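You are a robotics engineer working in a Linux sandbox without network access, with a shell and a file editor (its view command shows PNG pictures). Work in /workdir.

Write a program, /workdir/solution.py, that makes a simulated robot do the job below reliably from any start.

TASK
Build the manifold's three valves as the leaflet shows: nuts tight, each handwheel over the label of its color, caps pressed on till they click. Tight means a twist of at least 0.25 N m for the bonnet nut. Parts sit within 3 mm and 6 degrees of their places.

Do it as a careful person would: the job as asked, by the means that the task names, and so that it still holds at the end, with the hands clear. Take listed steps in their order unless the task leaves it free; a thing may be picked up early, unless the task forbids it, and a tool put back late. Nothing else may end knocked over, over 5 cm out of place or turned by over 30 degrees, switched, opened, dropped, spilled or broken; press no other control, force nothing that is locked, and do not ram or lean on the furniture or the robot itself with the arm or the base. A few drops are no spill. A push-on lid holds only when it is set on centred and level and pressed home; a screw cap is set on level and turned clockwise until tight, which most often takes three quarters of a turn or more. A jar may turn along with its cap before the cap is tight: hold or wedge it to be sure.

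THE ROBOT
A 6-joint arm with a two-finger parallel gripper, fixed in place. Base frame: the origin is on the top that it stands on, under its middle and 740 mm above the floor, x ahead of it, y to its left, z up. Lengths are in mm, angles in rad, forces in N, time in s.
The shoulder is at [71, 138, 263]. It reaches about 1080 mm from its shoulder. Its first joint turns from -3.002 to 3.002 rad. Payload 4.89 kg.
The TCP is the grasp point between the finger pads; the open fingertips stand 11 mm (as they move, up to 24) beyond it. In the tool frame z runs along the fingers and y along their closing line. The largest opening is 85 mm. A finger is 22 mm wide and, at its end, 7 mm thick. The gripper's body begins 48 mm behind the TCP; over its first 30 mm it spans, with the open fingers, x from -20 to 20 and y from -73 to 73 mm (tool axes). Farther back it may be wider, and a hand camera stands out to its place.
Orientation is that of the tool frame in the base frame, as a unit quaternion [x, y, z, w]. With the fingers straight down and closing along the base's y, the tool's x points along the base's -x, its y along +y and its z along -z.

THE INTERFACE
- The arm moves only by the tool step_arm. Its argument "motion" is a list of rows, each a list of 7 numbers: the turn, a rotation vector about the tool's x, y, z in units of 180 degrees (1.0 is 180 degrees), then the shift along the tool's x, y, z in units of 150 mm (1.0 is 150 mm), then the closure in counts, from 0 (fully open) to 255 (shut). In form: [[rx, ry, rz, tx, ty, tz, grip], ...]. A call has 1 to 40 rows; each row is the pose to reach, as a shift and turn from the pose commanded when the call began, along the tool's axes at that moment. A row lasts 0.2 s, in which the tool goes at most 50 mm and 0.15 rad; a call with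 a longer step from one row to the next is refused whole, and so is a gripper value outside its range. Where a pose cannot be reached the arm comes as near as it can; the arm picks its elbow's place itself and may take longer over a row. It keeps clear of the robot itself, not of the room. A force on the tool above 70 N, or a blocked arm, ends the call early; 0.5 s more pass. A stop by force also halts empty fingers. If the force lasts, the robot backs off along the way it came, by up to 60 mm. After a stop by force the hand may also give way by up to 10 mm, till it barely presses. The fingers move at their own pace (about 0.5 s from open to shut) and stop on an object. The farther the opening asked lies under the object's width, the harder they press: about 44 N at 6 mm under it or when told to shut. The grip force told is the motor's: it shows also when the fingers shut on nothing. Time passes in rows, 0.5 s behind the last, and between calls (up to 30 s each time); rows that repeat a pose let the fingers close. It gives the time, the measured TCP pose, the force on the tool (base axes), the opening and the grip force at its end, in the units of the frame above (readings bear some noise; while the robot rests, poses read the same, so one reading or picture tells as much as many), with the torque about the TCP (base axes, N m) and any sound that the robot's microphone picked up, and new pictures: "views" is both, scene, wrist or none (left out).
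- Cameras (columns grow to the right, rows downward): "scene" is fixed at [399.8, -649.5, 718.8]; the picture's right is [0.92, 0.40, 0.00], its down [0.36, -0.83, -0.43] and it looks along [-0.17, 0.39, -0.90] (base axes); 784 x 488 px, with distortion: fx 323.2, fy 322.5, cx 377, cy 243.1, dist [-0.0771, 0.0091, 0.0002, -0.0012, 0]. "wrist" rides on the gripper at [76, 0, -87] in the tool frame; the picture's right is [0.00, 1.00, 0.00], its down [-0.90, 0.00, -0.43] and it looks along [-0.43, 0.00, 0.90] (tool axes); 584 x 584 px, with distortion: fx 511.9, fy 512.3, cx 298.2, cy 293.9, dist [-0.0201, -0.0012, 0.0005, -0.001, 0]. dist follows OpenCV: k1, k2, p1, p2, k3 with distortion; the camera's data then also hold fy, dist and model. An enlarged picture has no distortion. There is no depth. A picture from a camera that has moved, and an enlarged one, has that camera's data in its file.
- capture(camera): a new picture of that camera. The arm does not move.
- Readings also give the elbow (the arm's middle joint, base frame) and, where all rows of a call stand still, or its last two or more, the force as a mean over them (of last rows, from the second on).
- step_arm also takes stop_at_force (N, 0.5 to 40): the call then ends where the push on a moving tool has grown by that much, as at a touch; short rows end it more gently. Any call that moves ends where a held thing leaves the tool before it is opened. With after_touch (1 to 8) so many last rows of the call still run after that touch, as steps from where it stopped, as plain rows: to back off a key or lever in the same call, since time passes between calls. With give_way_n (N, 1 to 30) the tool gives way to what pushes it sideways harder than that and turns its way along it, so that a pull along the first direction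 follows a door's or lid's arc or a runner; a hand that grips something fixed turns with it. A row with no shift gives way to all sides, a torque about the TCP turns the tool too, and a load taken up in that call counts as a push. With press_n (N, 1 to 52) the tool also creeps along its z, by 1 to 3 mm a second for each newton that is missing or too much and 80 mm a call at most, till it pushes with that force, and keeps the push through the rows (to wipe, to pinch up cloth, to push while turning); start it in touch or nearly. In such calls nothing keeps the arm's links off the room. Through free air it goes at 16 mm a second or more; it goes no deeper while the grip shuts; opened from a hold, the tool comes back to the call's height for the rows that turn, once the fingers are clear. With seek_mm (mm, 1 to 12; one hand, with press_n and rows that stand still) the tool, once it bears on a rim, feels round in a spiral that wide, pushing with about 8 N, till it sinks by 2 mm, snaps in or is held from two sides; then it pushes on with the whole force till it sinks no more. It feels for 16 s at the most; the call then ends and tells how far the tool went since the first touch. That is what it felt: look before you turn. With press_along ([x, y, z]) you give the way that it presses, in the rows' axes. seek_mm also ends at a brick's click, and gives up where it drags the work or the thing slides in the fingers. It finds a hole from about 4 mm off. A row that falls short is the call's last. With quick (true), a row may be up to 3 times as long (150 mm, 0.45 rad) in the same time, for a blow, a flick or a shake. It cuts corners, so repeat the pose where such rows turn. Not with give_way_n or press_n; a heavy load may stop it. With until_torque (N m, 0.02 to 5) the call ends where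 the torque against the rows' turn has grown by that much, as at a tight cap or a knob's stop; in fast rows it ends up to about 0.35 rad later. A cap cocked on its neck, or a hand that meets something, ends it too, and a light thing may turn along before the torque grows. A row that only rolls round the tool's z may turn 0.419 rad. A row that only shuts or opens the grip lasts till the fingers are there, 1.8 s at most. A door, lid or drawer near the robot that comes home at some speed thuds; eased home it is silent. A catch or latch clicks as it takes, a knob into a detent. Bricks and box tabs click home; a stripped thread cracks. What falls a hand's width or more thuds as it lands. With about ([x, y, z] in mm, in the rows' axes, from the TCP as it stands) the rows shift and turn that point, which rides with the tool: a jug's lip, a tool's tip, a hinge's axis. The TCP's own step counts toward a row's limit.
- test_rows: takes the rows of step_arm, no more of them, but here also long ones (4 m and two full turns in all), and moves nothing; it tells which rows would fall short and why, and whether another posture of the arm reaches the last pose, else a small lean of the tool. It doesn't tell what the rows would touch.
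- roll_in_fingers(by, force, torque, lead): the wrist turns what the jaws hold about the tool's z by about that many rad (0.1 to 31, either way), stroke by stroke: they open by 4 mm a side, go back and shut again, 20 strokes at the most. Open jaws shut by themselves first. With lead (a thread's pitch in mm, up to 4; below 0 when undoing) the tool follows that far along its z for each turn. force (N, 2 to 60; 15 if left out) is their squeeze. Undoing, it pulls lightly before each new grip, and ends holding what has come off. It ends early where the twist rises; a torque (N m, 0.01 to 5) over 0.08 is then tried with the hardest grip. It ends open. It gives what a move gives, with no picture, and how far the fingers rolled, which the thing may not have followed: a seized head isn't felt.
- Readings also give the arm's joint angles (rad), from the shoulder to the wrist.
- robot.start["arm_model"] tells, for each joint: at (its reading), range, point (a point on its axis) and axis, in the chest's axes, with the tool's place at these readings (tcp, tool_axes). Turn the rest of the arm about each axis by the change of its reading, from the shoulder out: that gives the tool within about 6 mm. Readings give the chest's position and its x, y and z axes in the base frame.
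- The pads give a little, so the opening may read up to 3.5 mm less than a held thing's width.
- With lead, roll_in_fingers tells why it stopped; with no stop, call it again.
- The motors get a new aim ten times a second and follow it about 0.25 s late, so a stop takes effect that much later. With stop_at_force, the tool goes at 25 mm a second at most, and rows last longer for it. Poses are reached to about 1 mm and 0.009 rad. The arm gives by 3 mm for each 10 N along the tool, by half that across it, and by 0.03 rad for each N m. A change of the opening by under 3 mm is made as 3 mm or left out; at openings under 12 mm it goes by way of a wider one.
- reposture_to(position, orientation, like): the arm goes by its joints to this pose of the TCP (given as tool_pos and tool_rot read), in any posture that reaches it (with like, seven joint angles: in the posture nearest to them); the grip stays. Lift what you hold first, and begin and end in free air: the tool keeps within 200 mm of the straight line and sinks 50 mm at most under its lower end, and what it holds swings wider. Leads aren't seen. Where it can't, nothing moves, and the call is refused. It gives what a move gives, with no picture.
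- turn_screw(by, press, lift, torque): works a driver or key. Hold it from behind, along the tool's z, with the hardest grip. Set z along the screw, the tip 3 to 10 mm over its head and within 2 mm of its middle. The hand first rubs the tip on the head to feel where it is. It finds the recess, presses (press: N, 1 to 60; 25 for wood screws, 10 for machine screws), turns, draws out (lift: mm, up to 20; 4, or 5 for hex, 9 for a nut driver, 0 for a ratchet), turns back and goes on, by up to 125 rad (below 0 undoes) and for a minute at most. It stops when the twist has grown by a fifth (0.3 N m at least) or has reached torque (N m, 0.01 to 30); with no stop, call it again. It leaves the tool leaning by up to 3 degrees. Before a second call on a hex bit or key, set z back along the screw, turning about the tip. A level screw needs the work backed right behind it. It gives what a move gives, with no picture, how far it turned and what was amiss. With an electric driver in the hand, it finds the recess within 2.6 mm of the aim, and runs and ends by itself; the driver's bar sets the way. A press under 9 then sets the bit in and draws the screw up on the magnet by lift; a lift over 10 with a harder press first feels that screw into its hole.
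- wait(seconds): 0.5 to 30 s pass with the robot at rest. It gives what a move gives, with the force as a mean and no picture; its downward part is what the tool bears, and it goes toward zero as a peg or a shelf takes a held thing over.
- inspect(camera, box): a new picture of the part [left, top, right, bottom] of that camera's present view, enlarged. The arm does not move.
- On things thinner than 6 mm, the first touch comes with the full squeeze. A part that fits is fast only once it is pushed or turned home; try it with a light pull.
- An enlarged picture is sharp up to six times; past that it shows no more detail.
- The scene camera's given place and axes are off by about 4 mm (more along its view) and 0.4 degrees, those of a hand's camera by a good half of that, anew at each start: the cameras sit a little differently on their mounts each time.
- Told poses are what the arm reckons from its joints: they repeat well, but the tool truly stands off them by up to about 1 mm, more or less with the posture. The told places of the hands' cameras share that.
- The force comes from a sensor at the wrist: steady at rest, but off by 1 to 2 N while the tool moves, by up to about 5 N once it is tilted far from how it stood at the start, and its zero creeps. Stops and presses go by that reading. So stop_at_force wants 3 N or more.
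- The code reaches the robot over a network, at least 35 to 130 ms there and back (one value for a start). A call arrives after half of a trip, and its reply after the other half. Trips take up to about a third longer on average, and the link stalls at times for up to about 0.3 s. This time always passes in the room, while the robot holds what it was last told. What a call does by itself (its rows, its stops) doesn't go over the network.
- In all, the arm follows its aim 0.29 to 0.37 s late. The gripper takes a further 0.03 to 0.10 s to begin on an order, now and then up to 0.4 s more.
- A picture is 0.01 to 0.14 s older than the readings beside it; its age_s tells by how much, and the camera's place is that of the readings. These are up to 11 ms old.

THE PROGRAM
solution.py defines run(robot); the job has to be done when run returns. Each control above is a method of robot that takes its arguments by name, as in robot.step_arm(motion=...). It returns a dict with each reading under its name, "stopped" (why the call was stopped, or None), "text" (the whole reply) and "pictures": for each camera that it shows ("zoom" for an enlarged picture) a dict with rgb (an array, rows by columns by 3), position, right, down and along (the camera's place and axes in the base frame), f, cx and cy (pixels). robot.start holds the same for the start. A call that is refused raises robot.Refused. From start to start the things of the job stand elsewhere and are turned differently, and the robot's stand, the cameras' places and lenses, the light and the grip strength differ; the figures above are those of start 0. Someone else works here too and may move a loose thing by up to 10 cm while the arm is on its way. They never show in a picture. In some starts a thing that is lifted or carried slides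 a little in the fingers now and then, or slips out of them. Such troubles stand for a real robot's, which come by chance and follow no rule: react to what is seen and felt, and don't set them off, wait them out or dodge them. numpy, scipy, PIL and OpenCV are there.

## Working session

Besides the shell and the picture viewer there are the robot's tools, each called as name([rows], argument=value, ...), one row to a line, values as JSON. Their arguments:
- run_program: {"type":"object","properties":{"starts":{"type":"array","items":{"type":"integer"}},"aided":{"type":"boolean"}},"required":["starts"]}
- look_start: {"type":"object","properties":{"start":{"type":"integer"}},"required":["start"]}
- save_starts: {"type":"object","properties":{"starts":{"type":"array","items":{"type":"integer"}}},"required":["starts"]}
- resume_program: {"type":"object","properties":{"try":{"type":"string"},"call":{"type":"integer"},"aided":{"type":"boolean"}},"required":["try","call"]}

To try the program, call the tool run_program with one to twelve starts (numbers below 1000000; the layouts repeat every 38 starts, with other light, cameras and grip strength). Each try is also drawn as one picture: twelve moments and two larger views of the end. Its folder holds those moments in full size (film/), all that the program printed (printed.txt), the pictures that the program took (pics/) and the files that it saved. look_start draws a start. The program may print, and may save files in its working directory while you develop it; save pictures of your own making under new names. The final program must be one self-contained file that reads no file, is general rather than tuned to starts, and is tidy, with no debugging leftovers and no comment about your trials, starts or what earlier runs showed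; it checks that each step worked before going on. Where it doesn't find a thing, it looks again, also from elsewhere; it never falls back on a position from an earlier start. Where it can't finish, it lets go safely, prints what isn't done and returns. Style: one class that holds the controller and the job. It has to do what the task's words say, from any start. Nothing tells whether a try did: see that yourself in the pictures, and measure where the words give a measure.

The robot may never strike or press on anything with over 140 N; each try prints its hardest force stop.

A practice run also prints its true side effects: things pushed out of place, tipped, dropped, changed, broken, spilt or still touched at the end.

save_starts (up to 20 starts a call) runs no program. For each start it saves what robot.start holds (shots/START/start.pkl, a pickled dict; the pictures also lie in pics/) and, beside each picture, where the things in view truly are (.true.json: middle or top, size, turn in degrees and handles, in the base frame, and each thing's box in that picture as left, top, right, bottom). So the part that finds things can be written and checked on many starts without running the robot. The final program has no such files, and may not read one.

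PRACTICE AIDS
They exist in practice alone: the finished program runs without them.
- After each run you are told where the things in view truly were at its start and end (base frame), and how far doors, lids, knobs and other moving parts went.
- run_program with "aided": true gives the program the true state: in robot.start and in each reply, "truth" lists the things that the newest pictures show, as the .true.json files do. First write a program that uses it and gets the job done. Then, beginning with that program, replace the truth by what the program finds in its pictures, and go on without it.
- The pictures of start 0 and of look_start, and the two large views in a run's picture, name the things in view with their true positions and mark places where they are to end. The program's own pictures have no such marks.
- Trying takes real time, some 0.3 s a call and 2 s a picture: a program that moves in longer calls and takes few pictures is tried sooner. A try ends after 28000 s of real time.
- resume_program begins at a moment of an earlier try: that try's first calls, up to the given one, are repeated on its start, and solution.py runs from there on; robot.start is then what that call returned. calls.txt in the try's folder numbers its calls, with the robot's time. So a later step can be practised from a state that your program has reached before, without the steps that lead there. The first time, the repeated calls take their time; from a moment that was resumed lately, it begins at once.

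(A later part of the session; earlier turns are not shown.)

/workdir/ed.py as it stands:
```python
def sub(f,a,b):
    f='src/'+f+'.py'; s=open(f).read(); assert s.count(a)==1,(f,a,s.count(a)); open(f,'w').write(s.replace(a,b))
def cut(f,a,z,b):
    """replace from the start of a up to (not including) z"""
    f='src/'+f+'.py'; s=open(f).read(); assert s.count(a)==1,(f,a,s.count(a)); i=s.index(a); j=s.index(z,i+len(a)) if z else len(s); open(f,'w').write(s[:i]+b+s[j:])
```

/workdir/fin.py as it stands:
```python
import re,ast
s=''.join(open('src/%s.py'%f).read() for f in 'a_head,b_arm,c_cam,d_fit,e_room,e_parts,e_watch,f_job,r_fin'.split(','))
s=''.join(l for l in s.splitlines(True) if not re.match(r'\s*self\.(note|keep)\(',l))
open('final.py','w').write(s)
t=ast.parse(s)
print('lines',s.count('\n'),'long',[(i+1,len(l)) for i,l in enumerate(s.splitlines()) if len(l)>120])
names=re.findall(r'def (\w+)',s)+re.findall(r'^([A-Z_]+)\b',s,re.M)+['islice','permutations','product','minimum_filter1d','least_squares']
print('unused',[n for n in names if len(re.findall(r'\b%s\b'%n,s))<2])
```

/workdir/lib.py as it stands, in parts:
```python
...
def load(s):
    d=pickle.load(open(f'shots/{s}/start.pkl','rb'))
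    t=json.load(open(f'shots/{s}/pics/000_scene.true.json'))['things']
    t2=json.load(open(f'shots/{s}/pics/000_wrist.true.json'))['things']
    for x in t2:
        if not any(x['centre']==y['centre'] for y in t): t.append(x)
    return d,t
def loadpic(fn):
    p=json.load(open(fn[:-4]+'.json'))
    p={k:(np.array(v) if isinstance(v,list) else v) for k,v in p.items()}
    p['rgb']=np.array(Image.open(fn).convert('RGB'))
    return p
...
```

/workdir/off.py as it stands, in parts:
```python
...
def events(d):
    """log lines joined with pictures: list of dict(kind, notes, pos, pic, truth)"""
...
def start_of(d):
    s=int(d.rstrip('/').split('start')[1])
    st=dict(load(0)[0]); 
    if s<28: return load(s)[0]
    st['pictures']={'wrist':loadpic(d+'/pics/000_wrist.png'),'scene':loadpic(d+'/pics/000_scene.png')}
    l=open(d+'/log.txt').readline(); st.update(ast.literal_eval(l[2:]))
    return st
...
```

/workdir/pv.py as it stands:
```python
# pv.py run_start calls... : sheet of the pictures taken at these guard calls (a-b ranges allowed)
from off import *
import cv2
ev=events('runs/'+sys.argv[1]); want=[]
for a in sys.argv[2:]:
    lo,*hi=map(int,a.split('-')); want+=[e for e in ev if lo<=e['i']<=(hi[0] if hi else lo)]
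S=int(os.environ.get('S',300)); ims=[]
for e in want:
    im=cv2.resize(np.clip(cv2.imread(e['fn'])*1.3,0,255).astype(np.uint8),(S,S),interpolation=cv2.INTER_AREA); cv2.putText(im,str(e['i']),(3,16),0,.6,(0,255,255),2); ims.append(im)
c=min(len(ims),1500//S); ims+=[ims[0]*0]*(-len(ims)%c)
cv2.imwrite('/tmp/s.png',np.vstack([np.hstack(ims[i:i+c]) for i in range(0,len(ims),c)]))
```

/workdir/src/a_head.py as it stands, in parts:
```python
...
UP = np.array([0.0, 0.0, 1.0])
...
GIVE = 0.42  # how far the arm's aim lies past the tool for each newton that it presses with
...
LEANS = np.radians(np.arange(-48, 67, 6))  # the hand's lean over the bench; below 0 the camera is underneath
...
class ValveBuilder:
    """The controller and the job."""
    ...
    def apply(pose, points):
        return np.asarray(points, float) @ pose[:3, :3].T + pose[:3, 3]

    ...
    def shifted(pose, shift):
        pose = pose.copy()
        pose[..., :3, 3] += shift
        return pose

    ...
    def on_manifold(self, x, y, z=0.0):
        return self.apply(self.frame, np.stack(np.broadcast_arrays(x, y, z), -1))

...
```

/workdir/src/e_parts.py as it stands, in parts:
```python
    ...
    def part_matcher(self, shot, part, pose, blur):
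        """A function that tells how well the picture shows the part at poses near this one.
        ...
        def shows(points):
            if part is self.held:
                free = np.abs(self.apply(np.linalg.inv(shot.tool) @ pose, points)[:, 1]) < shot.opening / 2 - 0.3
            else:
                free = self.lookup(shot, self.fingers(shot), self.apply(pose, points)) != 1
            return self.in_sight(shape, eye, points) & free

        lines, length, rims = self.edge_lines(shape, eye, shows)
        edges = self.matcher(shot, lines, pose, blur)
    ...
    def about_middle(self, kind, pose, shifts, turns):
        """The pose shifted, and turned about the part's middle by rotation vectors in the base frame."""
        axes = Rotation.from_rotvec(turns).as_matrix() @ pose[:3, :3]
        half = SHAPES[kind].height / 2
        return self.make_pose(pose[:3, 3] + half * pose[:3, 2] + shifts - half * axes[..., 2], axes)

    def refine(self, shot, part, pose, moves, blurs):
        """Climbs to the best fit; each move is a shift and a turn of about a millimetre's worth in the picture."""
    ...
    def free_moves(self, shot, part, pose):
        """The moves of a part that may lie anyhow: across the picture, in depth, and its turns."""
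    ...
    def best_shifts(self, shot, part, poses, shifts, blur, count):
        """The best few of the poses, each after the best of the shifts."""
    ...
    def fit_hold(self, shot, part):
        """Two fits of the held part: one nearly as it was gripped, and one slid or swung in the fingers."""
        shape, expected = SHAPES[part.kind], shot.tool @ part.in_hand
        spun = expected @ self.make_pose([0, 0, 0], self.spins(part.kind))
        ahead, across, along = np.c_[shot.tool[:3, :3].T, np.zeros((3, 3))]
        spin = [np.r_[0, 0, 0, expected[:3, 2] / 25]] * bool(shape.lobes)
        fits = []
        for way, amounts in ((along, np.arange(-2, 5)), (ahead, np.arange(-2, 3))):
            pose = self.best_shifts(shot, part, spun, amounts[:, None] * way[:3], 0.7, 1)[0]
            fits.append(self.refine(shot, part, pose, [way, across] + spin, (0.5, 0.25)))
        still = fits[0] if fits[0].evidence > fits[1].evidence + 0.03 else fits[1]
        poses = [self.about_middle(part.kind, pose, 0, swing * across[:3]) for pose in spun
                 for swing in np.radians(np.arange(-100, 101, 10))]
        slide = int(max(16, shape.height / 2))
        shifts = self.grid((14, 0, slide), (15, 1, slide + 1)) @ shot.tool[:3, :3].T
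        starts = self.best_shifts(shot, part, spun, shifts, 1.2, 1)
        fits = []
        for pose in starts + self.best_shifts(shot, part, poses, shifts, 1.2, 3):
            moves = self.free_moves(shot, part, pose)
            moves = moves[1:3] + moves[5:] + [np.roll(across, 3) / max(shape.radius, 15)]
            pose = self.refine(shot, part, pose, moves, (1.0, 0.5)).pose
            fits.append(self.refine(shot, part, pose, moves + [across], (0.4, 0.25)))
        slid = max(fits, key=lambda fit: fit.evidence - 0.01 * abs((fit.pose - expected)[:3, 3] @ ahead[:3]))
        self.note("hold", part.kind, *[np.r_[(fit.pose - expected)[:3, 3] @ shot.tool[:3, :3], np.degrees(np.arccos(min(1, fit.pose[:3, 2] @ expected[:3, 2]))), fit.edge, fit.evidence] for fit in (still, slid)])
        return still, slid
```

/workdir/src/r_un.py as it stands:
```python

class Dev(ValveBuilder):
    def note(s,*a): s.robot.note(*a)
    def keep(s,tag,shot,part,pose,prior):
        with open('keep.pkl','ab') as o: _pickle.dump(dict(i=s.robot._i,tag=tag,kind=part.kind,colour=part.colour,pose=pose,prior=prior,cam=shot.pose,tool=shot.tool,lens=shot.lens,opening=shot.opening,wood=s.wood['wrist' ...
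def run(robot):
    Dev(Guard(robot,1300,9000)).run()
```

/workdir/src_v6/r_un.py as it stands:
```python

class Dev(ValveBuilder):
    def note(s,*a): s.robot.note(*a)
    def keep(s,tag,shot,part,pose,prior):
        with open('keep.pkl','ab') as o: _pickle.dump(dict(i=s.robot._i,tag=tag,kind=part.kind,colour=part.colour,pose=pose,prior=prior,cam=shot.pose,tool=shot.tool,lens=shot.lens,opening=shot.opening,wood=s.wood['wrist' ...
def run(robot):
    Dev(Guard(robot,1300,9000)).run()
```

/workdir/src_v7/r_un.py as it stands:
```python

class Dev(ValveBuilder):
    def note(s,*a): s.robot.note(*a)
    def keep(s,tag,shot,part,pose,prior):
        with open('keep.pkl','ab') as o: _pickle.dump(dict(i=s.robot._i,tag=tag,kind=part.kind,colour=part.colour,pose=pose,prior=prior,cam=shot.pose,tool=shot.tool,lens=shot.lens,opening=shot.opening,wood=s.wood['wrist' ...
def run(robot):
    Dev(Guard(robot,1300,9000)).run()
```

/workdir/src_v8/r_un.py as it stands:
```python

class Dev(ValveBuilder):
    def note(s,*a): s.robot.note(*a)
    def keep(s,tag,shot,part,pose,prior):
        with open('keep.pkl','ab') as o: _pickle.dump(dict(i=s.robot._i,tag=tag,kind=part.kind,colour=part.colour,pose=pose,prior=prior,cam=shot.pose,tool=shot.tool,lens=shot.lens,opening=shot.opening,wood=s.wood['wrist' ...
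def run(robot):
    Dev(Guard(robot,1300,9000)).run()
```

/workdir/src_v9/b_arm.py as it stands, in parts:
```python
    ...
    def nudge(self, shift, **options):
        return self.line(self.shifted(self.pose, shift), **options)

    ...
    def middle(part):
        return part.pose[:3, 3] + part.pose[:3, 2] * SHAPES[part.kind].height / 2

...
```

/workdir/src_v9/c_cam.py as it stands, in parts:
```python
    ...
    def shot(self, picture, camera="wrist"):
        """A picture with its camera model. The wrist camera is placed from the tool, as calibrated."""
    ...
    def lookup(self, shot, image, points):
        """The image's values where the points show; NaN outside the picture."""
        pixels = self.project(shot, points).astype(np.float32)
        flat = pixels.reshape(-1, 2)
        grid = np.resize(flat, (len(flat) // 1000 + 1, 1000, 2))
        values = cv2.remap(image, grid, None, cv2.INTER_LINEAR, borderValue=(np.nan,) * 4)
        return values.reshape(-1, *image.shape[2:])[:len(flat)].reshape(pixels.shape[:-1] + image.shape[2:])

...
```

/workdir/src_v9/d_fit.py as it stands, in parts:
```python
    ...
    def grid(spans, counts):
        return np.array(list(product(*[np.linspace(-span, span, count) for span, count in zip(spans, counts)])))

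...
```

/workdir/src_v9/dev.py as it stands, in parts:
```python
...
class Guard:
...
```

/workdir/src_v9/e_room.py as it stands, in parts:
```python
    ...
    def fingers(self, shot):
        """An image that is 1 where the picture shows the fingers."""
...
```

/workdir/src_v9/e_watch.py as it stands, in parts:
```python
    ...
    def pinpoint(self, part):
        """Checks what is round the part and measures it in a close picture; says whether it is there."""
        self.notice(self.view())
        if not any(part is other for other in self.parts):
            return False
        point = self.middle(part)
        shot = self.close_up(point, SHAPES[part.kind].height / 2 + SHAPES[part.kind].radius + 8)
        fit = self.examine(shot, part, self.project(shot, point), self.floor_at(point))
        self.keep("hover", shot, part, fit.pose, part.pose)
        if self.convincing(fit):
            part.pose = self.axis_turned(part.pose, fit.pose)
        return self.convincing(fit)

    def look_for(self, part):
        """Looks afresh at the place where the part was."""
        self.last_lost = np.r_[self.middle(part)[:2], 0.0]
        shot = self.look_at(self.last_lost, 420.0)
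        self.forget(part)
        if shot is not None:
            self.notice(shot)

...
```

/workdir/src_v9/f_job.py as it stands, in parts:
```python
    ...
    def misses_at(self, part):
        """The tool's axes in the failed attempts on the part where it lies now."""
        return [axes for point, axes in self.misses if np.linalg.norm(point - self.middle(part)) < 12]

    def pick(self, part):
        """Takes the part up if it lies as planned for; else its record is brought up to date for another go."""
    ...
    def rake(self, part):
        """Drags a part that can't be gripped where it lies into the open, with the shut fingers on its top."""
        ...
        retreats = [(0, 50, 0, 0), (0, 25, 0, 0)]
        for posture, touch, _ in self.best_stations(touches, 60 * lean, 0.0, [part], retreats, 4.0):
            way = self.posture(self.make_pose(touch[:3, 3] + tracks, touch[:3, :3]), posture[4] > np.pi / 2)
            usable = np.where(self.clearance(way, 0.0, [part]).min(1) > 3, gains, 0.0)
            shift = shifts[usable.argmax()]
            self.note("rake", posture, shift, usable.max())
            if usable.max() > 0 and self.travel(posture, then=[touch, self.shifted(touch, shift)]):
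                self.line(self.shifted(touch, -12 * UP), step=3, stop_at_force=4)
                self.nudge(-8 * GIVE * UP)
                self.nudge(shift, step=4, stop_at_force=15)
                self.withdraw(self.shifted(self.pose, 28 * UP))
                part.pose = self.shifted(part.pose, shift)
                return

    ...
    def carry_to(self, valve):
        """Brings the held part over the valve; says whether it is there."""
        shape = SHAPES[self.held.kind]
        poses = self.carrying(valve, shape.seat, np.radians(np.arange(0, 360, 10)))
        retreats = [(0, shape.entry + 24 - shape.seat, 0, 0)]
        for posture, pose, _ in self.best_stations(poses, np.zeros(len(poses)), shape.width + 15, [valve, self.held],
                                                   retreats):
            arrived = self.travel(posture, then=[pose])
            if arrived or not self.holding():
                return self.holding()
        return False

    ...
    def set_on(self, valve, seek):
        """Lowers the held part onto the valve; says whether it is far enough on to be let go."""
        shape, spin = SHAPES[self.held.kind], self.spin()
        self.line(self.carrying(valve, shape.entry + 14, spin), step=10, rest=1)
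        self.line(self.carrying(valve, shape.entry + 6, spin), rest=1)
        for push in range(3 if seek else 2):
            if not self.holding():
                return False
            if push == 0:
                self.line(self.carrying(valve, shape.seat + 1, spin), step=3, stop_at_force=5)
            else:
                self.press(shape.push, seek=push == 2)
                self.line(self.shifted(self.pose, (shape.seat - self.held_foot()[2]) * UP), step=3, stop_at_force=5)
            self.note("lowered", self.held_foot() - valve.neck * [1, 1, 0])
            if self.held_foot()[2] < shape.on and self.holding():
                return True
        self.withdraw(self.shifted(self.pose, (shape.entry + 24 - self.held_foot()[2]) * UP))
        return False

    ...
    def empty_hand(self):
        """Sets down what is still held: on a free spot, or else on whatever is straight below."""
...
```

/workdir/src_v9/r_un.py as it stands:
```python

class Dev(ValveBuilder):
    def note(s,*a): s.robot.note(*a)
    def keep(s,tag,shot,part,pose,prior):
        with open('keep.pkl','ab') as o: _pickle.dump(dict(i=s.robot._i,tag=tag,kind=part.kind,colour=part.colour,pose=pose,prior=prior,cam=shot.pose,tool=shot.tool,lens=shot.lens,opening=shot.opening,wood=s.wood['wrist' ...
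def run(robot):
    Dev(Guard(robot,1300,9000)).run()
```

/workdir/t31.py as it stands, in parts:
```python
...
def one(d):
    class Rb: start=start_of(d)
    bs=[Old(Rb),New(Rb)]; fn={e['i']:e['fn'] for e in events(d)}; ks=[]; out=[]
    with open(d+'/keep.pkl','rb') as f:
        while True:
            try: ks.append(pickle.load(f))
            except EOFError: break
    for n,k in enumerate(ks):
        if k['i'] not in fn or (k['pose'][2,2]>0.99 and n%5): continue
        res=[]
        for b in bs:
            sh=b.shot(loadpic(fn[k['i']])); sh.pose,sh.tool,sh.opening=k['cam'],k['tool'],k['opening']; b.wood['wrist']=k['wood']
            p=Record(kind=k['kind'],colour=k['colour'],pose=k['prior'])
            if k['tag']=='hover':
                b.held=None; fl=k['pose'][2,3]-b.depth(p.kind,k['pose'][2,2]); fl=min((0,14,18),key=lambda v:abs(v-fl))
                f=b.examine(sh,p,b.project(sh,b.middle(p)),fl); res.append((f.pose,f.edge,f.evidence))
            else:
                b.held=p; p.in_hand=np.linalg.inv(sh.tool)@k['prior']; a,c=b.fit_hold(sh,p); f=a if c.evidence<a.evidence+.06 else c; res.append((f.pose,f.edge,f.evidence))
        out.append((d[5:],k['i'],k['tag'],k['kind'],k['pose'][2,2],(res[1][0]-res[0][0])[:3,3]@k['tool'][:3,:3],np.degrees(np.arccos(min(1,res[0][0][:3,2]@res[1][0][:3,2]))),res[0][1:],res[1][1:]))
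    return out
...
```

View /tmp/s.png

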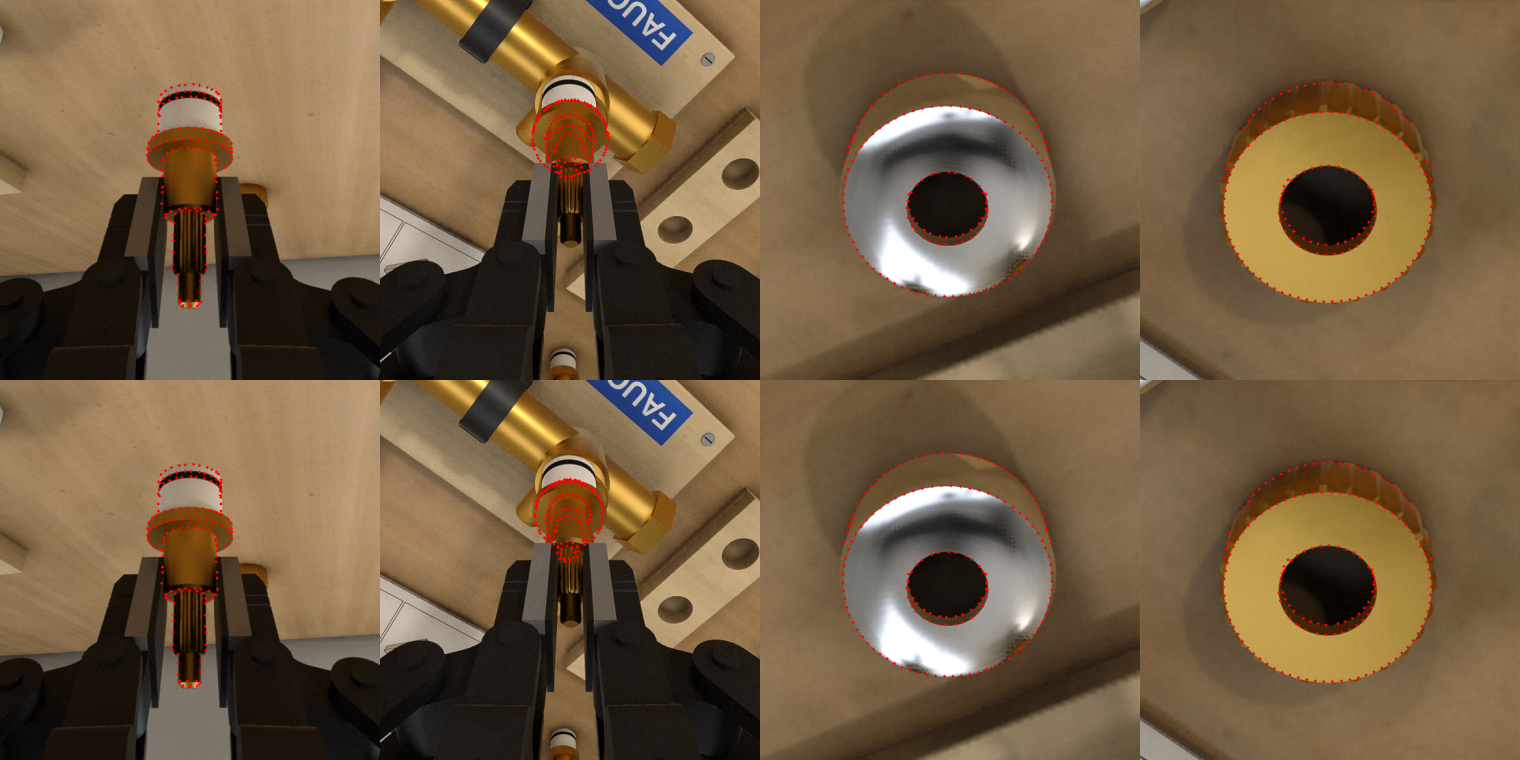

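```bash
cd /workdir; cat > /tmp/e.py <<'EOF'
from ed import *
cut('e_parts','            if part is self.held:\n','            return self.in_sight','''            free = self.lookup(shot, self.fingers(shot), self.apply(pose, points)) != 1
            if part is self.held:
                free |= np.abs(self.apply(np.linalg.inv(shot.tool) @ pose, points)[:, 1]) < shot.opening / 2 - 0.3
''')
EOF
PYTHONPATH=. python3 /tmp/e.py; python3 t32.py; sed -i "s/or (k\['pose'\]\[2,2\]>0.99 and n%5): continue/or k['tag']!='hold' or (k['kind']!='cartridge' and k['pose'][2,2]>0.99 and n%5): continue/" t31.py;  OMP_NUM_THREADS=1 timeout 560 python3 t31.py src_v9
```

```text
('runs/042_start65', 141) 0 [([2.6, -0.0, 0.0], np.float64(0.42), np.float64(0.49)), ([1.7, -0.1, 2.8], np.float64(0.59), np.float64(0.62))]
('runs/042_start65', 141) 1 [([2.6, -0.0, -0.0], np.float64(0.48), np.float64(0.6)), ([1.8, -0.1, 2.6], np.float64(0.57), np.float64(0.71))]
('runs/042_start61', 94) 0 [([0.1, 0.0, 0.0], np.float64(0.02), np.float64(0.23)), ([0.3, -0.1, 17.7], np.float64(0.21), np.float64(0.58))]
('runs/042_start61', 94) 1 [([-0.5, 1.7, 0.0], np.float64(0.02), np.float64(0.09)), ([-2.2, -0.3, 29.4], np.float64(0.25), np.float64(0.53))]
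hold cartridge up 85 mean [0. 0. 0.] p90 0.29 [0.62 0.64] [0.58 0.66]
hold cartridge lying 8 mean [-0.01 -0.02 -0.02] p90 15.8 [0.42 0.62] [0.45 0.61]
hold nut up 13 mean [0. 0. 0.] p90 0.05 [0.61 0.88] [0.61 0.89]
hold nut lying 3 mean [0. 0. 0.] p90 0.03 [0.58 0.82] [0.58 0.82]
hold cover up 15 mean [0. 0. 0.] p90 0.02 [0.58 0.81] [0.58 0.81]
hold wheel up 21 mean [0. 0. 0.] p90 0.04 [0.6  0.83] [0.6  0.83]
hold wheel lying 1 mean [ 0.01  0.02 -0.04] p90 0.05 [0.71 0.97] [0.7  0.97]
hold cap up 13 mean [ 0.  0. -0.] p90 0.04 [0.66 0.47] [0.63 0.48]
039_start53 151 hold cartridge 0.1 [ 1.3 -0.  -2.3] 1 [0.58 0.66] [0.54 0.71]
042_start49 94 hold cartridge 1.0 [-0.7  0.   2.1] 1 [0.64 0.64] [0.58 0.69]
042_start61 94 hold cartridge 0.96 [-2.5 -0.2 11.8] 5 [0.21 0.58] [0.25 0.53]
042_start61 104 hold cartridge 0.94 [23.5  0.1 -7.1] 52 [0.23 0.58] [0.54 0.73]
042_start61 175 hold cartridge 1.0 [-0.7 -0.   1.3] 0 [0.63 0.68] [0.62 0.74]
042_start62 118 hold cartridge 1.0 [-0.4  0.   1.3] 0 [0.65 0.71] [0.59 0.75]
```

View /tmp/s.png

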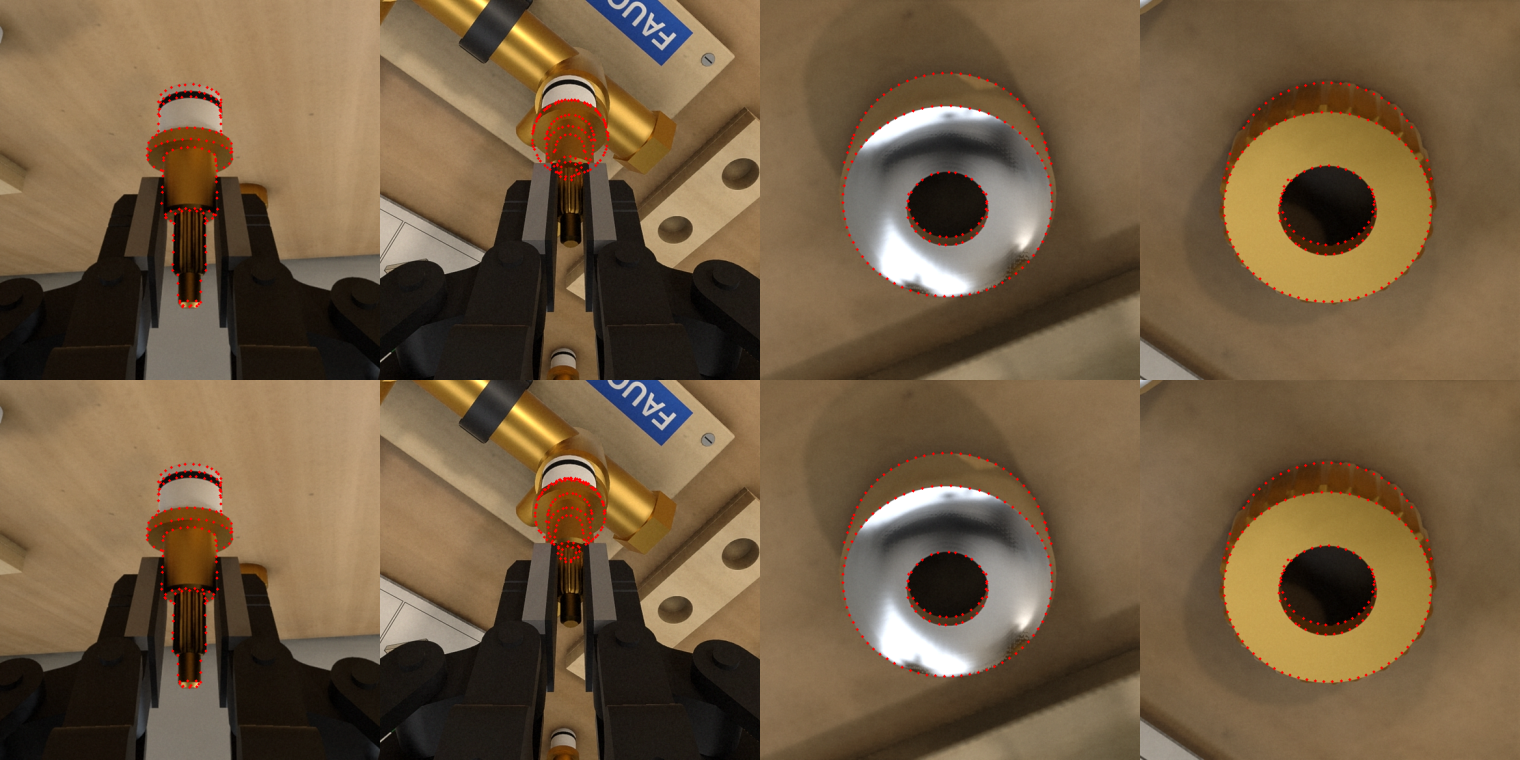

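```bash
cd /workdir; cat > t33.py <<'EOF'
import sys; sys.argv=[0,'src_v9']
from t31 import *
d='runs/042_start61'
class Rb: start=start_of(d)
fn={e['i']:e['fn'] for e in events(d)}
with open(d+'/keep.pkl','rb') as f:
    while True:
        k=pickle.load(f)
        if k['i']==94: break
b=New(Rb); sh=b.shot(loadpic(fn[94])); sh.pose,sh.tool,sh.opening=k['cam'],k['tool'],k['opening']; b.wood['wrist']=k['wood']
p=Record(kind='cartridge',colour=None,pose=k['prior']); b.held=p
shifts=b.grid((14,0,32),(15,1,33))@sh.tool[:3,:3].T; across=np.r_[sh.tool[:3,1],0,0,0]
for sw in range(-60,61,10):
    pose=b.about_middle(p.kind,k['prior'],0,np.radians(sw)*sh.tool[:3,1]); tried=b.shifted(np.tile(pose,(len(shifts),1,1)),shifts)
    m=b.part_matcher(sh,p,pose,1.2); s=m(tried); e,fa,_=m(tried,True); j=s.argmax()
    moves=b.free_moves(sh,p,tried[j]); moves=moves[1:3]+[np.roll(across,3)/15]
    f=b.refine(sh,p,b.refine(sh,p,tried[j],moves,(1,.5)).pose,moves+[across],(.4,.25))
    print(sw,np.round(shifts[j]@sh.tool[:3,:3]),np.round([s[j],e[j],fa[j]],2),'->',np.round((f.pose-k['prior'])[:3,3]@sh.tool[:3,:3],1),round(np.degrees(np.arccos(f.pose[:3,2]@k['prior'][:3,2]))),np.round([f.edge,f.face,f.evidence],2))
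EOF
python3 t33.py; S=480 python3 pv.py 042_start61 94 104
```

```text
-60 [-4.  0. 32.] [ 0.41 -0.02  0.85] -> [-42.   -0.1  32.8] 61 [-0.07  0.74  0.24]
-50 [-0.  0. 32.] [ 0.53 -0.    1.  ] -> [-22.   -0.3  41.7] 32 [0.01 0.97 0.4 ]
-40 [ 2.  0. 32.] [0.54 0.1  1.  ] -> [-8.  -1.  32.6] 24 [0.21 1.   0.54]
-30 [ 8.  0. 30.] [0.58 0.23 1.  ] -> [-11.5   0.3  44.4] 20 [0.2  1.   0.52]
-20 [ 4.  0. 32.] [0.56 0.21 0.97] -> [-7.6 -0.7 34.2] 21 [0.21 1.   0.53]
-10 [ 2.  0. 32.] [0.58 0.48 0.82] -> [-2.2 -0.3 29.4] 12 [0.25 0.95 0.53]
0 [-0.  0. 30.] [0.47 0.3  0.78] -> [ 6.1 -0.3 39. ] 13 [0.25 0.86 0.47]
10 [ 8.  0. 14.] [0.46 0.35 0.72] -> [13.9 -0.6 20.6] 20 [0.54 0.82 0.72]
20 [ 2.  0. 24.] [0.51 0.38 0.75] -> [13.9 -0.6 20.4] 20 [0.54 0.82 0.72]
30 [-2.  0. 32.] [0.47 0.36 0.71] -> [13.8 -0.5 20.5] 20 [0.54 0.81 0.72]
40 [-0.  0. 32.] [0.41 0.31 0.67] -> [13.8 -0.5 20.3] 20 [0.53 0.82 0.72]
50 [-0.  0. 32.] [0.37 0.28 0.64] -> [19.7  0.1 23.5] 38 [0.29 0.74 0.43]
60 [-0.  0. 32.] [0.32 0.22 0.6 ] -> [18.5 -0.2 27.6] 39 [0.3  0.72 0.43]
```

View /tmp/s.png

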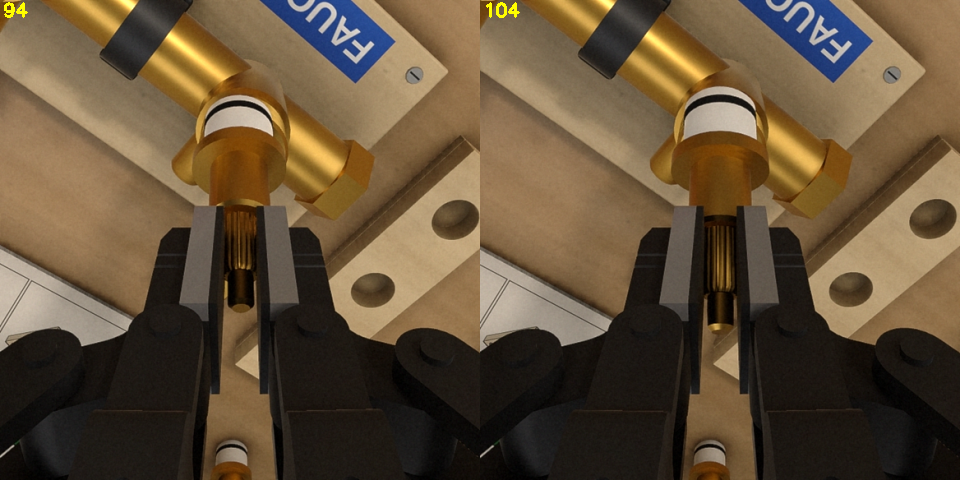

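```bash
cd /workdir; cat > /tmp/e.py <<'EOF'
from ed import *
sub('e_parts','self.best_shifts(shot, part, poses, shifts, 1.2, 3)','self.best_shifts(shot, part, poses, shifts, 1.2, 8)')
sub('f_job','''shape.entry + 14, spin), step=10, rest=1)''','''shape.entry + 14, spin), step=5, rest=1, stop_at_force=6)''')
sub('f_job','''shape.entry + 6, spin), rest=1)''','''shape.entry + 6, spin), step=5, rest=1, stop_at_force=6)''')
sub('f_job','retreats = [(0, shape.entry + 24 - shape.seat, 0, 0)]','retreats = [(0, shape.entry + 16 + shape.height / 2 - shape.seat, 0, 0)]')
sub('f_job','''                self.nudge(-8 * GIVE * UP)
                self.nudge(shift, step=4, stop_at_force=15)
''','''                self.nudge(shift, step=2, press_n=6, press_along=(-self.pose[2, :3]).tolist(), give_way_n=15)
''')
sub('e_watch','''        self.keep("hover"''','''        if fit.pose[:3, 2] @ part.pose[:3, 2] < -0.9:  # seen end for end now: that has to be clearly the better fit
            former = self.refine(shot, part, part.pose, np.eye(6)[:2], (1.0, 0.5, 0.25))
            if former.evidence > fit.evidence - 0.04 * (1 + len(self.misses_at(part))):
                fit = former
        self.keep("hover"''')
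EOF
PYTHONPATH=. python3 /tmp/e.py; python3 t32.py | sed -n 4p; cat src/r_flip.py | head -20; OMP_NUM_THREADS=1 timeout 560 python3 t31.py src_v9 | tail -9
```

```text
('runs/042_start61', 94) 1 [([-0.5, 1.7, 0.0], np.float64(0.02), np.float64(0.09)), ([13.8, -0.5, 20.5], np.float64(0.54), np.float64(0.72))]

class Flip(Aided):
    goal=0
    def rest_costs(s,kind,swing):
        tilt=np.abs(np.angle(np.exp(1j*(np.asarray(swing)[...,None]-LEANS))))
        if s.goal==0: return ValveBuilder.rest_costs(kind,swing)
        cost=np.where(np.abs(tilt-(1.57 if s.goal==90 else 3.14))<0.06,0,np.inf)
        return cost+30*np.abs(LEANS)+200*np.clip(np.abs(LEANS-0.15)-0.85,0,None),tilt
    def settle(s,part):
        c=[p for p in s.truths() if p.kind==part.kind and p.colour==part.colour]
        if not c: return s.note('NOTRUTH')
        p=min(c,key=lambda p:np.linalg.norm(p.centre-s.middle(part)))
        a=part.pose[:3,2]; R=s.turn('z',np.arctan2(a[1],a[0]))@s.turn('y',np.radians(p.tilt))
        part.pose=s.make_pose(p.centre-R[:,2]*SHAPES[part.kind].height/2,R)
        s.note('POSE',part.kind,part.pose[:3,3],part.pose[:3,2],p.tilt)
    def pinpoint(s,part):
        s.note('hover',part.kind); s.close_up(s.middle(part),45); return True
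    def measure_hold(s):
        s.line(s.pose,rest=1); s.note('hold',s.held.kind,s.held.in_hand[:3,3],s.swing()); s.close_up(s.middle(Record(kind=s.held.kind,pose=s.pose@s.held.in_hand)),50); return True
    def look_for(s,part):
hold wheel lying 1 mean [ 0.03 -0.11 -0.06] p90 0.13 [0.71 0.97] [0.71 0.97]
hold cap up 13 mean [ 0.  0. -0.] p90 0.04 [0.66 0.47] [0.63 0.48]
039_start53 151 hold cartridge 0.1 [ 1.3 -0.  -2.3] 1 [0.58 0.66] [0.54 0.71]
042_start105 159 hold cartridge 0.99 [ 0.   0.2 -1.3] 2 [0.51 0.55] [0.52 0.61]
042_start49 94 hold cartridge 1.0 [-0.7  0.   2.1] 1 [0.64 0.64] [0.58 0.69]
042_start61 94 hold cartridge 0.96 [13.4 -0.5  2.8] 37 [0.21 0.58] [0.54 0.72]
042_start61 104 hold cartridge 0.94 [23.5  0.1 -7.1] 52 [0.23 0.58] [0.54 0.73]
042_start61 175 hold cartridge 1.0 [-0.7 -0.   1.3] 0 [0.63 0.68] [0.62 0.74]
042_start62 118 hold cartridge 1.0 [-0.5  0.   1.2] 0 [0.65 0.71] [0.62 0.77]
```

```bash
cd /workdir; (sed -n '1,/^def run/p' src/r_un.py | sed '$d'; cat <<'EOF'
class Stress(Dev):
    goal=0
    def rest_costs(s,kind,swing):
        if s.goal==0: return ValveBuilder.rest_costs(kind,swing)
        tilt=np.abs(np.angle(np.exp(1j*(np.asarray(swing)[...,None]-LEANS))))
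        return np.where(np.abs(tilt-1.57)<0.06,0,np.inf)+30*np.abs(LEANS)+200*np.clip(np.abs(LEANS-0.15)-0.85,0,None),tilt
    def handiest(s,kind,up):
        c=[p for p in s.parts if p.kind==kind and (p.pose[2,2]>0.9)==up]
        return min(c,default=None,key=lambda p:np.linalg.norm(p.pose[:3,3]-s.on_manifold(0,-170)))
    def prepare(s):
        super().prepare()
        s.goal=90
        for kind in ('cap','cap','cap'):
            p=s.handiest(kind,True)
            if p is not None: s.pick(p)
            s.empty_hand()
        s.goal=0
        for kind,up in (('cap',False),('nut',True),('wheel',True)):
            p=s.handiest(kind,up)
            if p is not None:
                s.note('STRESS',kind,s.middle(p)); s.rake(p); s.look_for(p)
        s.note('STRESSED',*[p.kind+str(round(p.pose[2,2])) for p in s.parts])
def run(robot):
    Stress(Guard(robot,1300,9000)).run()
EOF
) > src/r_stress.py; sh m.sh r_stress; python3 -c "import solution; print(solution.Stress)"; python3 fin.py
```

```text
<class 'solution.Stress'>
lines 1768 long []
unused ['__init__']
```

run_program(starts=[64,61,62,65,60,33])

```text
start 64: the program ran to its end; ended at 1404 s after 653 calls; force stops 1, the hardest at 80 N; side effects: none; picture: runs/045_start64/film.png
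truly, at the start (base frame, mm): valve cartridge middle [419.0, -90.0, 32.0], turned -29.0 degrees; chrome cover middle [184.0, -73.0, 11.0], turned -132.0 degrees; blue handwheel middle [81.0, -384.0, 8.0], turned 116.0 degrees; valve cartridge middle [464.0, -39.0, 32.0], turned -50.0 degrees; chrome cover middle [434.0, -315.0, 11.0], turned 120.0 degrees; red handwheel middle [179.0, -291.0, 8.0], turned 22.0 degrees; valve cartridge middle [423.0, 16.0, 32.0], turned -59.0 degrees; chrome cover middle [296.0, -309.0, 11.0], turned -178.0 degrees; green handwheel middle [319.0, 12.0, 8.0], turned -137.0 degrees; bonnet nut middle [742.0, -176.0, 8.0], turned -103.0 degrees; stem cap middle [682.0, -62.0, 8.0], turned 162.0 degrees; bonnet nut middle [588.0, 7.0, 8.0], turned 64.0 degrees; stem cap middle [367.0, -317.0, 8.0], turned -116.0 degrees; bonnet nut middle [652.0, -192.0, 8.0], turned 109.0 degrees; stem cap middle [167.0, -181.0, 8.0], turned -82.0 degrees
truly, at the end (base frame, mm): chrome cover middle [280.0, -199.0, 85.0], turned -172.0 degrees; blue handwheel middle [470.0, -200.0, 114.0], turned 170.0 degrees; chrome cover middle [470.0, -199.0, 85.0], turned 130.0 degrees; red handwheel middle [374.0, -200.0, 114.0], turned 59.0 degrees; valve cartridge middle [280.0, -200.0, 98.0], turned -109.0 degrees; chrome cover middle [375.0, -200.0, 85.0], turned -158.0 degrees; green handwheel middle [280.0, -200.0, 114.0], turned 170.0 degrees; stem cap middle [470.0, -200.0, 130.0], turned 154.0 degrees; stem cap middle [280.0, -200.0, 130.0], turned 158.0 degrees; stem cap middle [375.0, -200.0, 130.0], turned -59.0 degrees; leaflet middle [375.0, -469.0, 133.0], turned 180.0 degrees; cartridge holder middle [590.0, -240.0, 9.0], turned 180.0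 degrees
A cap slid in the fingers.
A cap slid in the fingers.
A cap slid in the fingers.
A cap slid in the fingers.

start 61: the program ran to its end; ended at 1803 s after 845 calls; force stops 0; side effects: none; picture: runs/045_start61/film.png
truly, at the start (base frame, mm): valve cartridge middle [343.0, -378.0, 32.0], turned 31.0 degrees; chrome cover middle [219.0, -285.0, 11.0], turned 140.0 degrees; blue handwheel middle [312.0, -198.0, 8.0], turned 28.0 degrees; valve cartridge middle [431.0, -146.0, 32.0], turned -102.0 degrees; chrome cover middle [326.0, -103.0, 11.0], turned -114.0 degrees; red handwheel middle [410.0, -393.0, 8.0], turned 87.0 degrees; valve cartridge middle [676.0, -499.0, 32.0], turned 112.0 degrees; chrome cover middle [184.0, -206.0, 11.0], turned 179.0 degrees; green handwheel middle [178.0, -370.0, 8.0], turned 85.0 degrees; bonnet nut middle [755.0, -329.0, 8.0], turned -50.0 degrees; stem cap middle [493.0, -101.0, 8.0], turned 16.0 degrees; bonnet nut middle [571.0, -135.0, 8.0], turned -48.0 degrees; stem cap middle [381.0, -220.0, 8.0], turned 177.0 degrees; bonnet nut middle [567.0, -394.0, 8.0], turned 152.0 degrees; stem cap middle [245.0, -152.0, 8.0], turned -104.0 degrees; leaflet middle [407.0, -550.0, 133.0], turned -177.0 degrees
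truly, at the end (base frame, mm): chrome cover middle [425.0, -300.0, 85.0], turned 140.0 degrees; blue handwheel middle [520.0, -300.0, 114.0], turned 39.0 degrees; chrome cover middle [519.0, -299.0, 85.0], turned -172.0 degrees; red handwheel middle [425.0, -300.0, 114.0], turned 11.0 degrees; valve cartridge middle [330.0, -300.0, 98.0], turned 81.0 degrees; chrome cover middle [331.0, -300.0, 85.0], turned 177.0 degrees; green handwheel middle [330.0, -300.0, 114.0], turned 91.0 degrees; stem cap middle [330.0, -300.0, 130.0], turned 31.0 degrees; stem cap middle [520.0, -300.0, 130.0], turned -41.0 degrees; stem cap middle [425.0, -300.0, 130.0], turned 114.0 degrees; leaflet middle [407.0, -550.0, 133.0], turned -177.0 degrees; cartridge holder middle [640.0, -340.0, 9.0], turned 180.0 degrees
A cap slid in the fingers.
A cartridge slid in the fingers.
A wheel fell out of the fingers.
A cap slid in the fingers.
A cap slid in the fingers.
A cap slid in the fingers.
A cap fell out of the fingers.
A cap slid in the fingers.
A cap slid in the fingers.
A cap slid in the fingers.

start 62: the program ran to its end; ended at 1280 s after 590 calls; force stops 0; side effects: none; picture: runs/045_start62/film.png
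truly, at the start (base frame, mm): valve cartridge middle [373.0, -853.0, 32.0], turned 27.0 degrees; chrome cover middle [67.0, -585.0, 11.0], turned -98.0 degrees; blue handwheel middle [130.0, -320.0, 8.0], turned 50.0 degrees; valve cartridge middle [255.0, -431.0, 32.0], turned -131.0 degrees; chrome cover middle [30.0, -404.0, 11.0], turned 148.0 degrees; red handwheel middle [-188.0, -471.0, 8.0], turned 167.0 degrees; valve cartridge middle [151.0, -617.0, 32.0], turned 121.0 degrees; chrome cover middle [58.0, -292.0, 11.0], turned -46.0 degrees; green handwheel middle [-52.0, -372.0, 8.0], turned -130.0 degrees; bonnet nut middle [402.0, -627.0, 8.0], turned 122.0 degrees; stem cap middle [297.0, -522.0, 8.0], turned -136.0 degrees; bonnet nut middle [506.0, -845.0, 8.0], turned 52.0 degrees; stem cap middle [427.0, -446.0, 8.0], turned -6.0 degrees; bonnet nut middle [170.0, -707.0, 8.0], turned 172.0 degrees; stem cap middle [232.0, -693.0, 8.0], turned -149.0 degrees
truly, at the end (base frame, mm): valve cartridge middle [127.0, -481.0, 98.0], turned 6.0 degrees; chrome cover middle [262.0, -615.0, 85.0], turned -89.0 degrees; blue handwheel middle [262.0, -615.0, 114.0], turned 30.0 degrees; chrome cover middle [195.0, -547.0, 85.0], turned 146.0 degrees; red handwheel middle [194.0, -547.0, 114.0], turned 179.0 degrees; chrome cover middle [127.0, -481.0, 85.0], turned -47.0 degrees; green handwheel middle [128.0, -480.0, 114.0], turned -160.0 degrees; stem cap middle [127.0, -480.0, 130.0], turned 5.0 degrees; stem cap middle [194.0, -548.0, 130.0], turned 93.0 degrees; stem cap middle [262.0, -615.0, 130.0], turned 101.0 degrees; leaflet middle [5.0, -738.0, 133.0], turned 135.0 degrees; cartridge holder middle [318.0, -728.0, 9.0], turned 135.0 degrees
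A cap slid in the fingers.
A cap slid in the fingers.

start 65: the program ran to its end; ended at 1445 s after 639 calls; force stops 0; side effects: none; picture: runs/045_start65/film.png
truly, at the start (base frame, mm): valve cartridge middle [346.0, 979.0, 32.0], turned 150.0 degrees; chrome cover middle [106.0, 379.0, 11.0], turned 16.0 degrees; blue handwheel middle [434.0, 281.0, 8.0], turned -61.0 degrees; valve cartridge middle [331.0, 898.0, 32.0], turned -78.0 degrees; chrome cover middle [405.0, 585.0, 11.0], turned 84.0 degrees; red handwheel middle [610.0, 300.0, 8.0], turned -69.0 degrees; valve cartridge middle [328.0, 751.0, 32.0], turned 84.0 degrees; chrome cover middle [119.0, 535.0, 11.0], turned -51.0 degrees; green handwheel middle [274.0, 335.0, 8.0], turned -43.0 degrees; bonnet nut middle [98.0, 900.0, 8.0], turned -176.0 degrees; stem cap middle [180.0, 668.0, 8.0], turned -138.0 degrees; bonnet nut middle [423.0, 653.0, 8.0], turned -105.0 degrees; stem cap middle [207.0, 276.0, 8.0], turned -14.0 degrees; bonnet nut middle [460.0, 920.0, 8.0], turned -84.0 degrees; stem cap middle [440.0, 721.0, 8.0], turned -159.0 degrees
truly, at the end (base frame, mm): valve cartridge middle [299.0, 480.0, 98.0], turned 136.0 degrees; chrome cover middle [299.0, 481.0, 85.0], turned 8.0 degrees; blue handwheel middle [300.0, 670.0, 114.0], turned -12.0 degrees; chrome cover middle [300.0, 671.0, 85.0], turned 163.0 degrees; red handwheel middle [300.0, 575.0, 114.0], turned -30.0 degrees; chrome cover middle [300.0, 575.0, 85.0], turned -60.0 degrees; green handwheel middle [299.0, 480.0, 114.0], turned -31.0 degrees; stem cap middle [300.0, 575.0, 130.0], turned -29.0 degrees; stem cap middle [299.0, 480.0, 130.0], turned -127.0 degrees; stem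 cap middle [300.0, 670.0, 130.0], turned -150.0 degrees; leaflet middle [568.0, 575.0, 133.0], turned -90.0 degrees; cartridge holder middle [340.0, 790.0, 9.0], turned -90.0 degrees
A cap slid in the fingers.
A cap slid in the fingers.
A cap slid in the fingers.

start 60: the program ran to its end; ended at 1651 s after 732 calls; force stops 0; side effects: none; picture: runs/045_start60/film.png
truly, at the start (base frame, mm): valve cartridge middle [315.0, -415.0, 32.0], turned -135.0 degrees; chrome cover middle [341.0, -520.0, 11.0], turned 18.0 degrees; blue handwheel middle [63.0, -561.0, 8.0], turned -144.0 degrees; valve cartridge middle [430.0, -751.0, 32.0], turned 68.0 degrees; chrome cover middle [218.0, -390.0, 11.0], turned 146.0 degrees; red handwheel middle [-55.0, -402.0, 8.0], turned -74.0 degrees; valve cartridge middle [310.0, -973.0, 32.0], turned -155.0 degrees; chrome cover middle [-12.0, -495.0, 11.0], turned -63.0 degrees; green handwheel middle [183.0, -258.0, 8.0], turned -128.0 degrees; bonnet nut middle [457.0, -509.0, 8.0], turned -136.0 degrees; stem cap middle [108.0, -643.0, 8.0], turned -43.0 degrees; bonnet nut middle [349.0, -790.0, 8.0], turned 50.0 degrees; stem cap middle [157.0, -698.0, 8.0], turned 130.0 degrees; bonnet nut middle [418.0, -876.0, 8.0], turned 85.0 degrees; stem cap middle [88.0, -297.0, 8.0], turned -93.0 degrees; leaflet middle [5.0, -738.0, 133.0], turned 135.0 degrees
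truly, at the end (base frame, mm): valve cartridge middle [127.0, -480.0, 98.0], turned -167.0 degrees; chrome cover middle [262.0, -615.0, 85.0], turned 7.0 degrees; blue handwheel middle [262.0, -615.0, 114.0], turned -177.0 degrees; chrome cover middle [195.0, -547.0, 85.0], turned 150.0 degrees; red handwheel middle [195.0, -548.0, 114.0], turned -121.0 degrees; chrome cover middle [128.0, -481.0, 85.0], turned 129.0 degrees; green handwheel middle [128.0, -480.0, 114.0], turned -149.0 degrees; stem cap middle [195.0, -548.0, 130.0], turned -163.0 degrees; stem cap middle [262.0, -615.0, 130.0], turned -20.0 degrees; stem cap middle [127.0, -480.0, 130.0], turned -49.0 degrees; leaflet middle [5.0, -738.0, 133.0], turned 135.0 degrees; cartridge holder middle [318.0, -728.0, 9.0], turned 135.0 degrees
A cap slid in the fingers.
A cartridge fell out of the fingers.
A cap slid in the fingers.
A cap slid in the fingers.
A cap slid in the fingers.
A cap slid in the fingers.

start 33: the program ran to its end; ended at 136 s after 100 calls; force stops 0; side effects: valve cap0 is still touched; picture: runs/045_start33/film.png
truly, at the start (base frame, mm): valve cartridge middle [525.0, -171.0, 32.0], turned -100.0 degrees; chrome cover middle [296.0, -115.0, 11.0], turned -45.0 degrees; blue handwheel middle [117.0, -546.0, 8.0], turned -91.0 degrees; valve cartridge middle [456.0, -140.0, 32.0], turned 154.0 degrees; chrome cover middle [382.0, -189.0, 11.0], turned -82.0 degrees; red handwheel middle [131.0, -374.0, 8.0], turned -170.0 degrees; valve cartridge middle [593.0, -207.0, 32.0], turned 155.0 degrees; chrome cover middle [205.0, -382.0, 11.0], turned 6.0 degrees; green handwheel middle [151.0, -270.0, 8.0], turned -155.0 degrees; bonnet nut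 middle [557.0, -411.0, 8.0], turned 69.0 degrees; stem cap middle [286.0, -187.0, 8.0], turned -134.0 degrees; bonnet nut middle [446.0, -395.0, 8.0], turned 14.0 degrees; stem cap middle [375.0, -390.0, 8.0], turned -175.0 degrees; bonnet nut middle [675.0, -107.0, 8.0], turned -102.0 degrees; stem cap middle [266.0, -405.0, 8.0], turned -69.0 degrees; leaflet middle [413.0, -551.0, 133.0], turned -180.0 degrees
truly, at the end (base frame, mm): valve cartridge middle [525.0, -171.0, 32.0], turned -100.0 degrees; chrome cover middle [323.0, -166.0, 11.0], turned -48.0 degrees; blue handwheel middle [117.0, -546.0, 8.0], turned -91.0 degrees; valve cartridge middle [456.0, -140.0, 32.0], turned 154.0 degrees; chrome cover middle [382.0, -189.0, 11.0], turned -82.0 degrees; red handwheel middle [131.0, -374.0, 8.0], turned -170.0 degrees; valve cartridge middle [593.0, -207.0, 32.0], turned 155.0 degrees; chrome cover middle [205.0, -382.0, 11.0], turned 6.0 degrees; green handwheel middle [151.0, -270.0, 8.0], turned -155.0 degrees; bonnet nut middle [557.0, -411.0, 8.0], turned 69.0 degrees; stem cap middle [582.0, -75.0, 79.0], turned 121.0 degrees; bonnet nut middle [446.0, -395.0, 8.0], turned 14.0 degrees; stem cap middle [375.0, -390.0, 8.0], turned -175.0 degrees; bonnet nut middle [675.0, -107.0, 8.0], turned -102.0 degrees; stem cap middle [266.0, -405.0, 8.0], turned -69.0 degrees; cartridge holder middle [640.0, -340.0, 9.0], turned 180.0 degrees
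A cap slid in the fingers.
Stopped: ValueError('not enough values to unpack (expected 3, got 0)')
Stopped: ValueError('not enough values to unpack (expected 3, got 0)')
Not done on the blue valve: cartridge, nut, cover, wheel, cap
Not done on the red valve: cartridge, nut, cover, wheel, cap
Not done on the green valve: cartridge, nut, cover, wheel, cap
```

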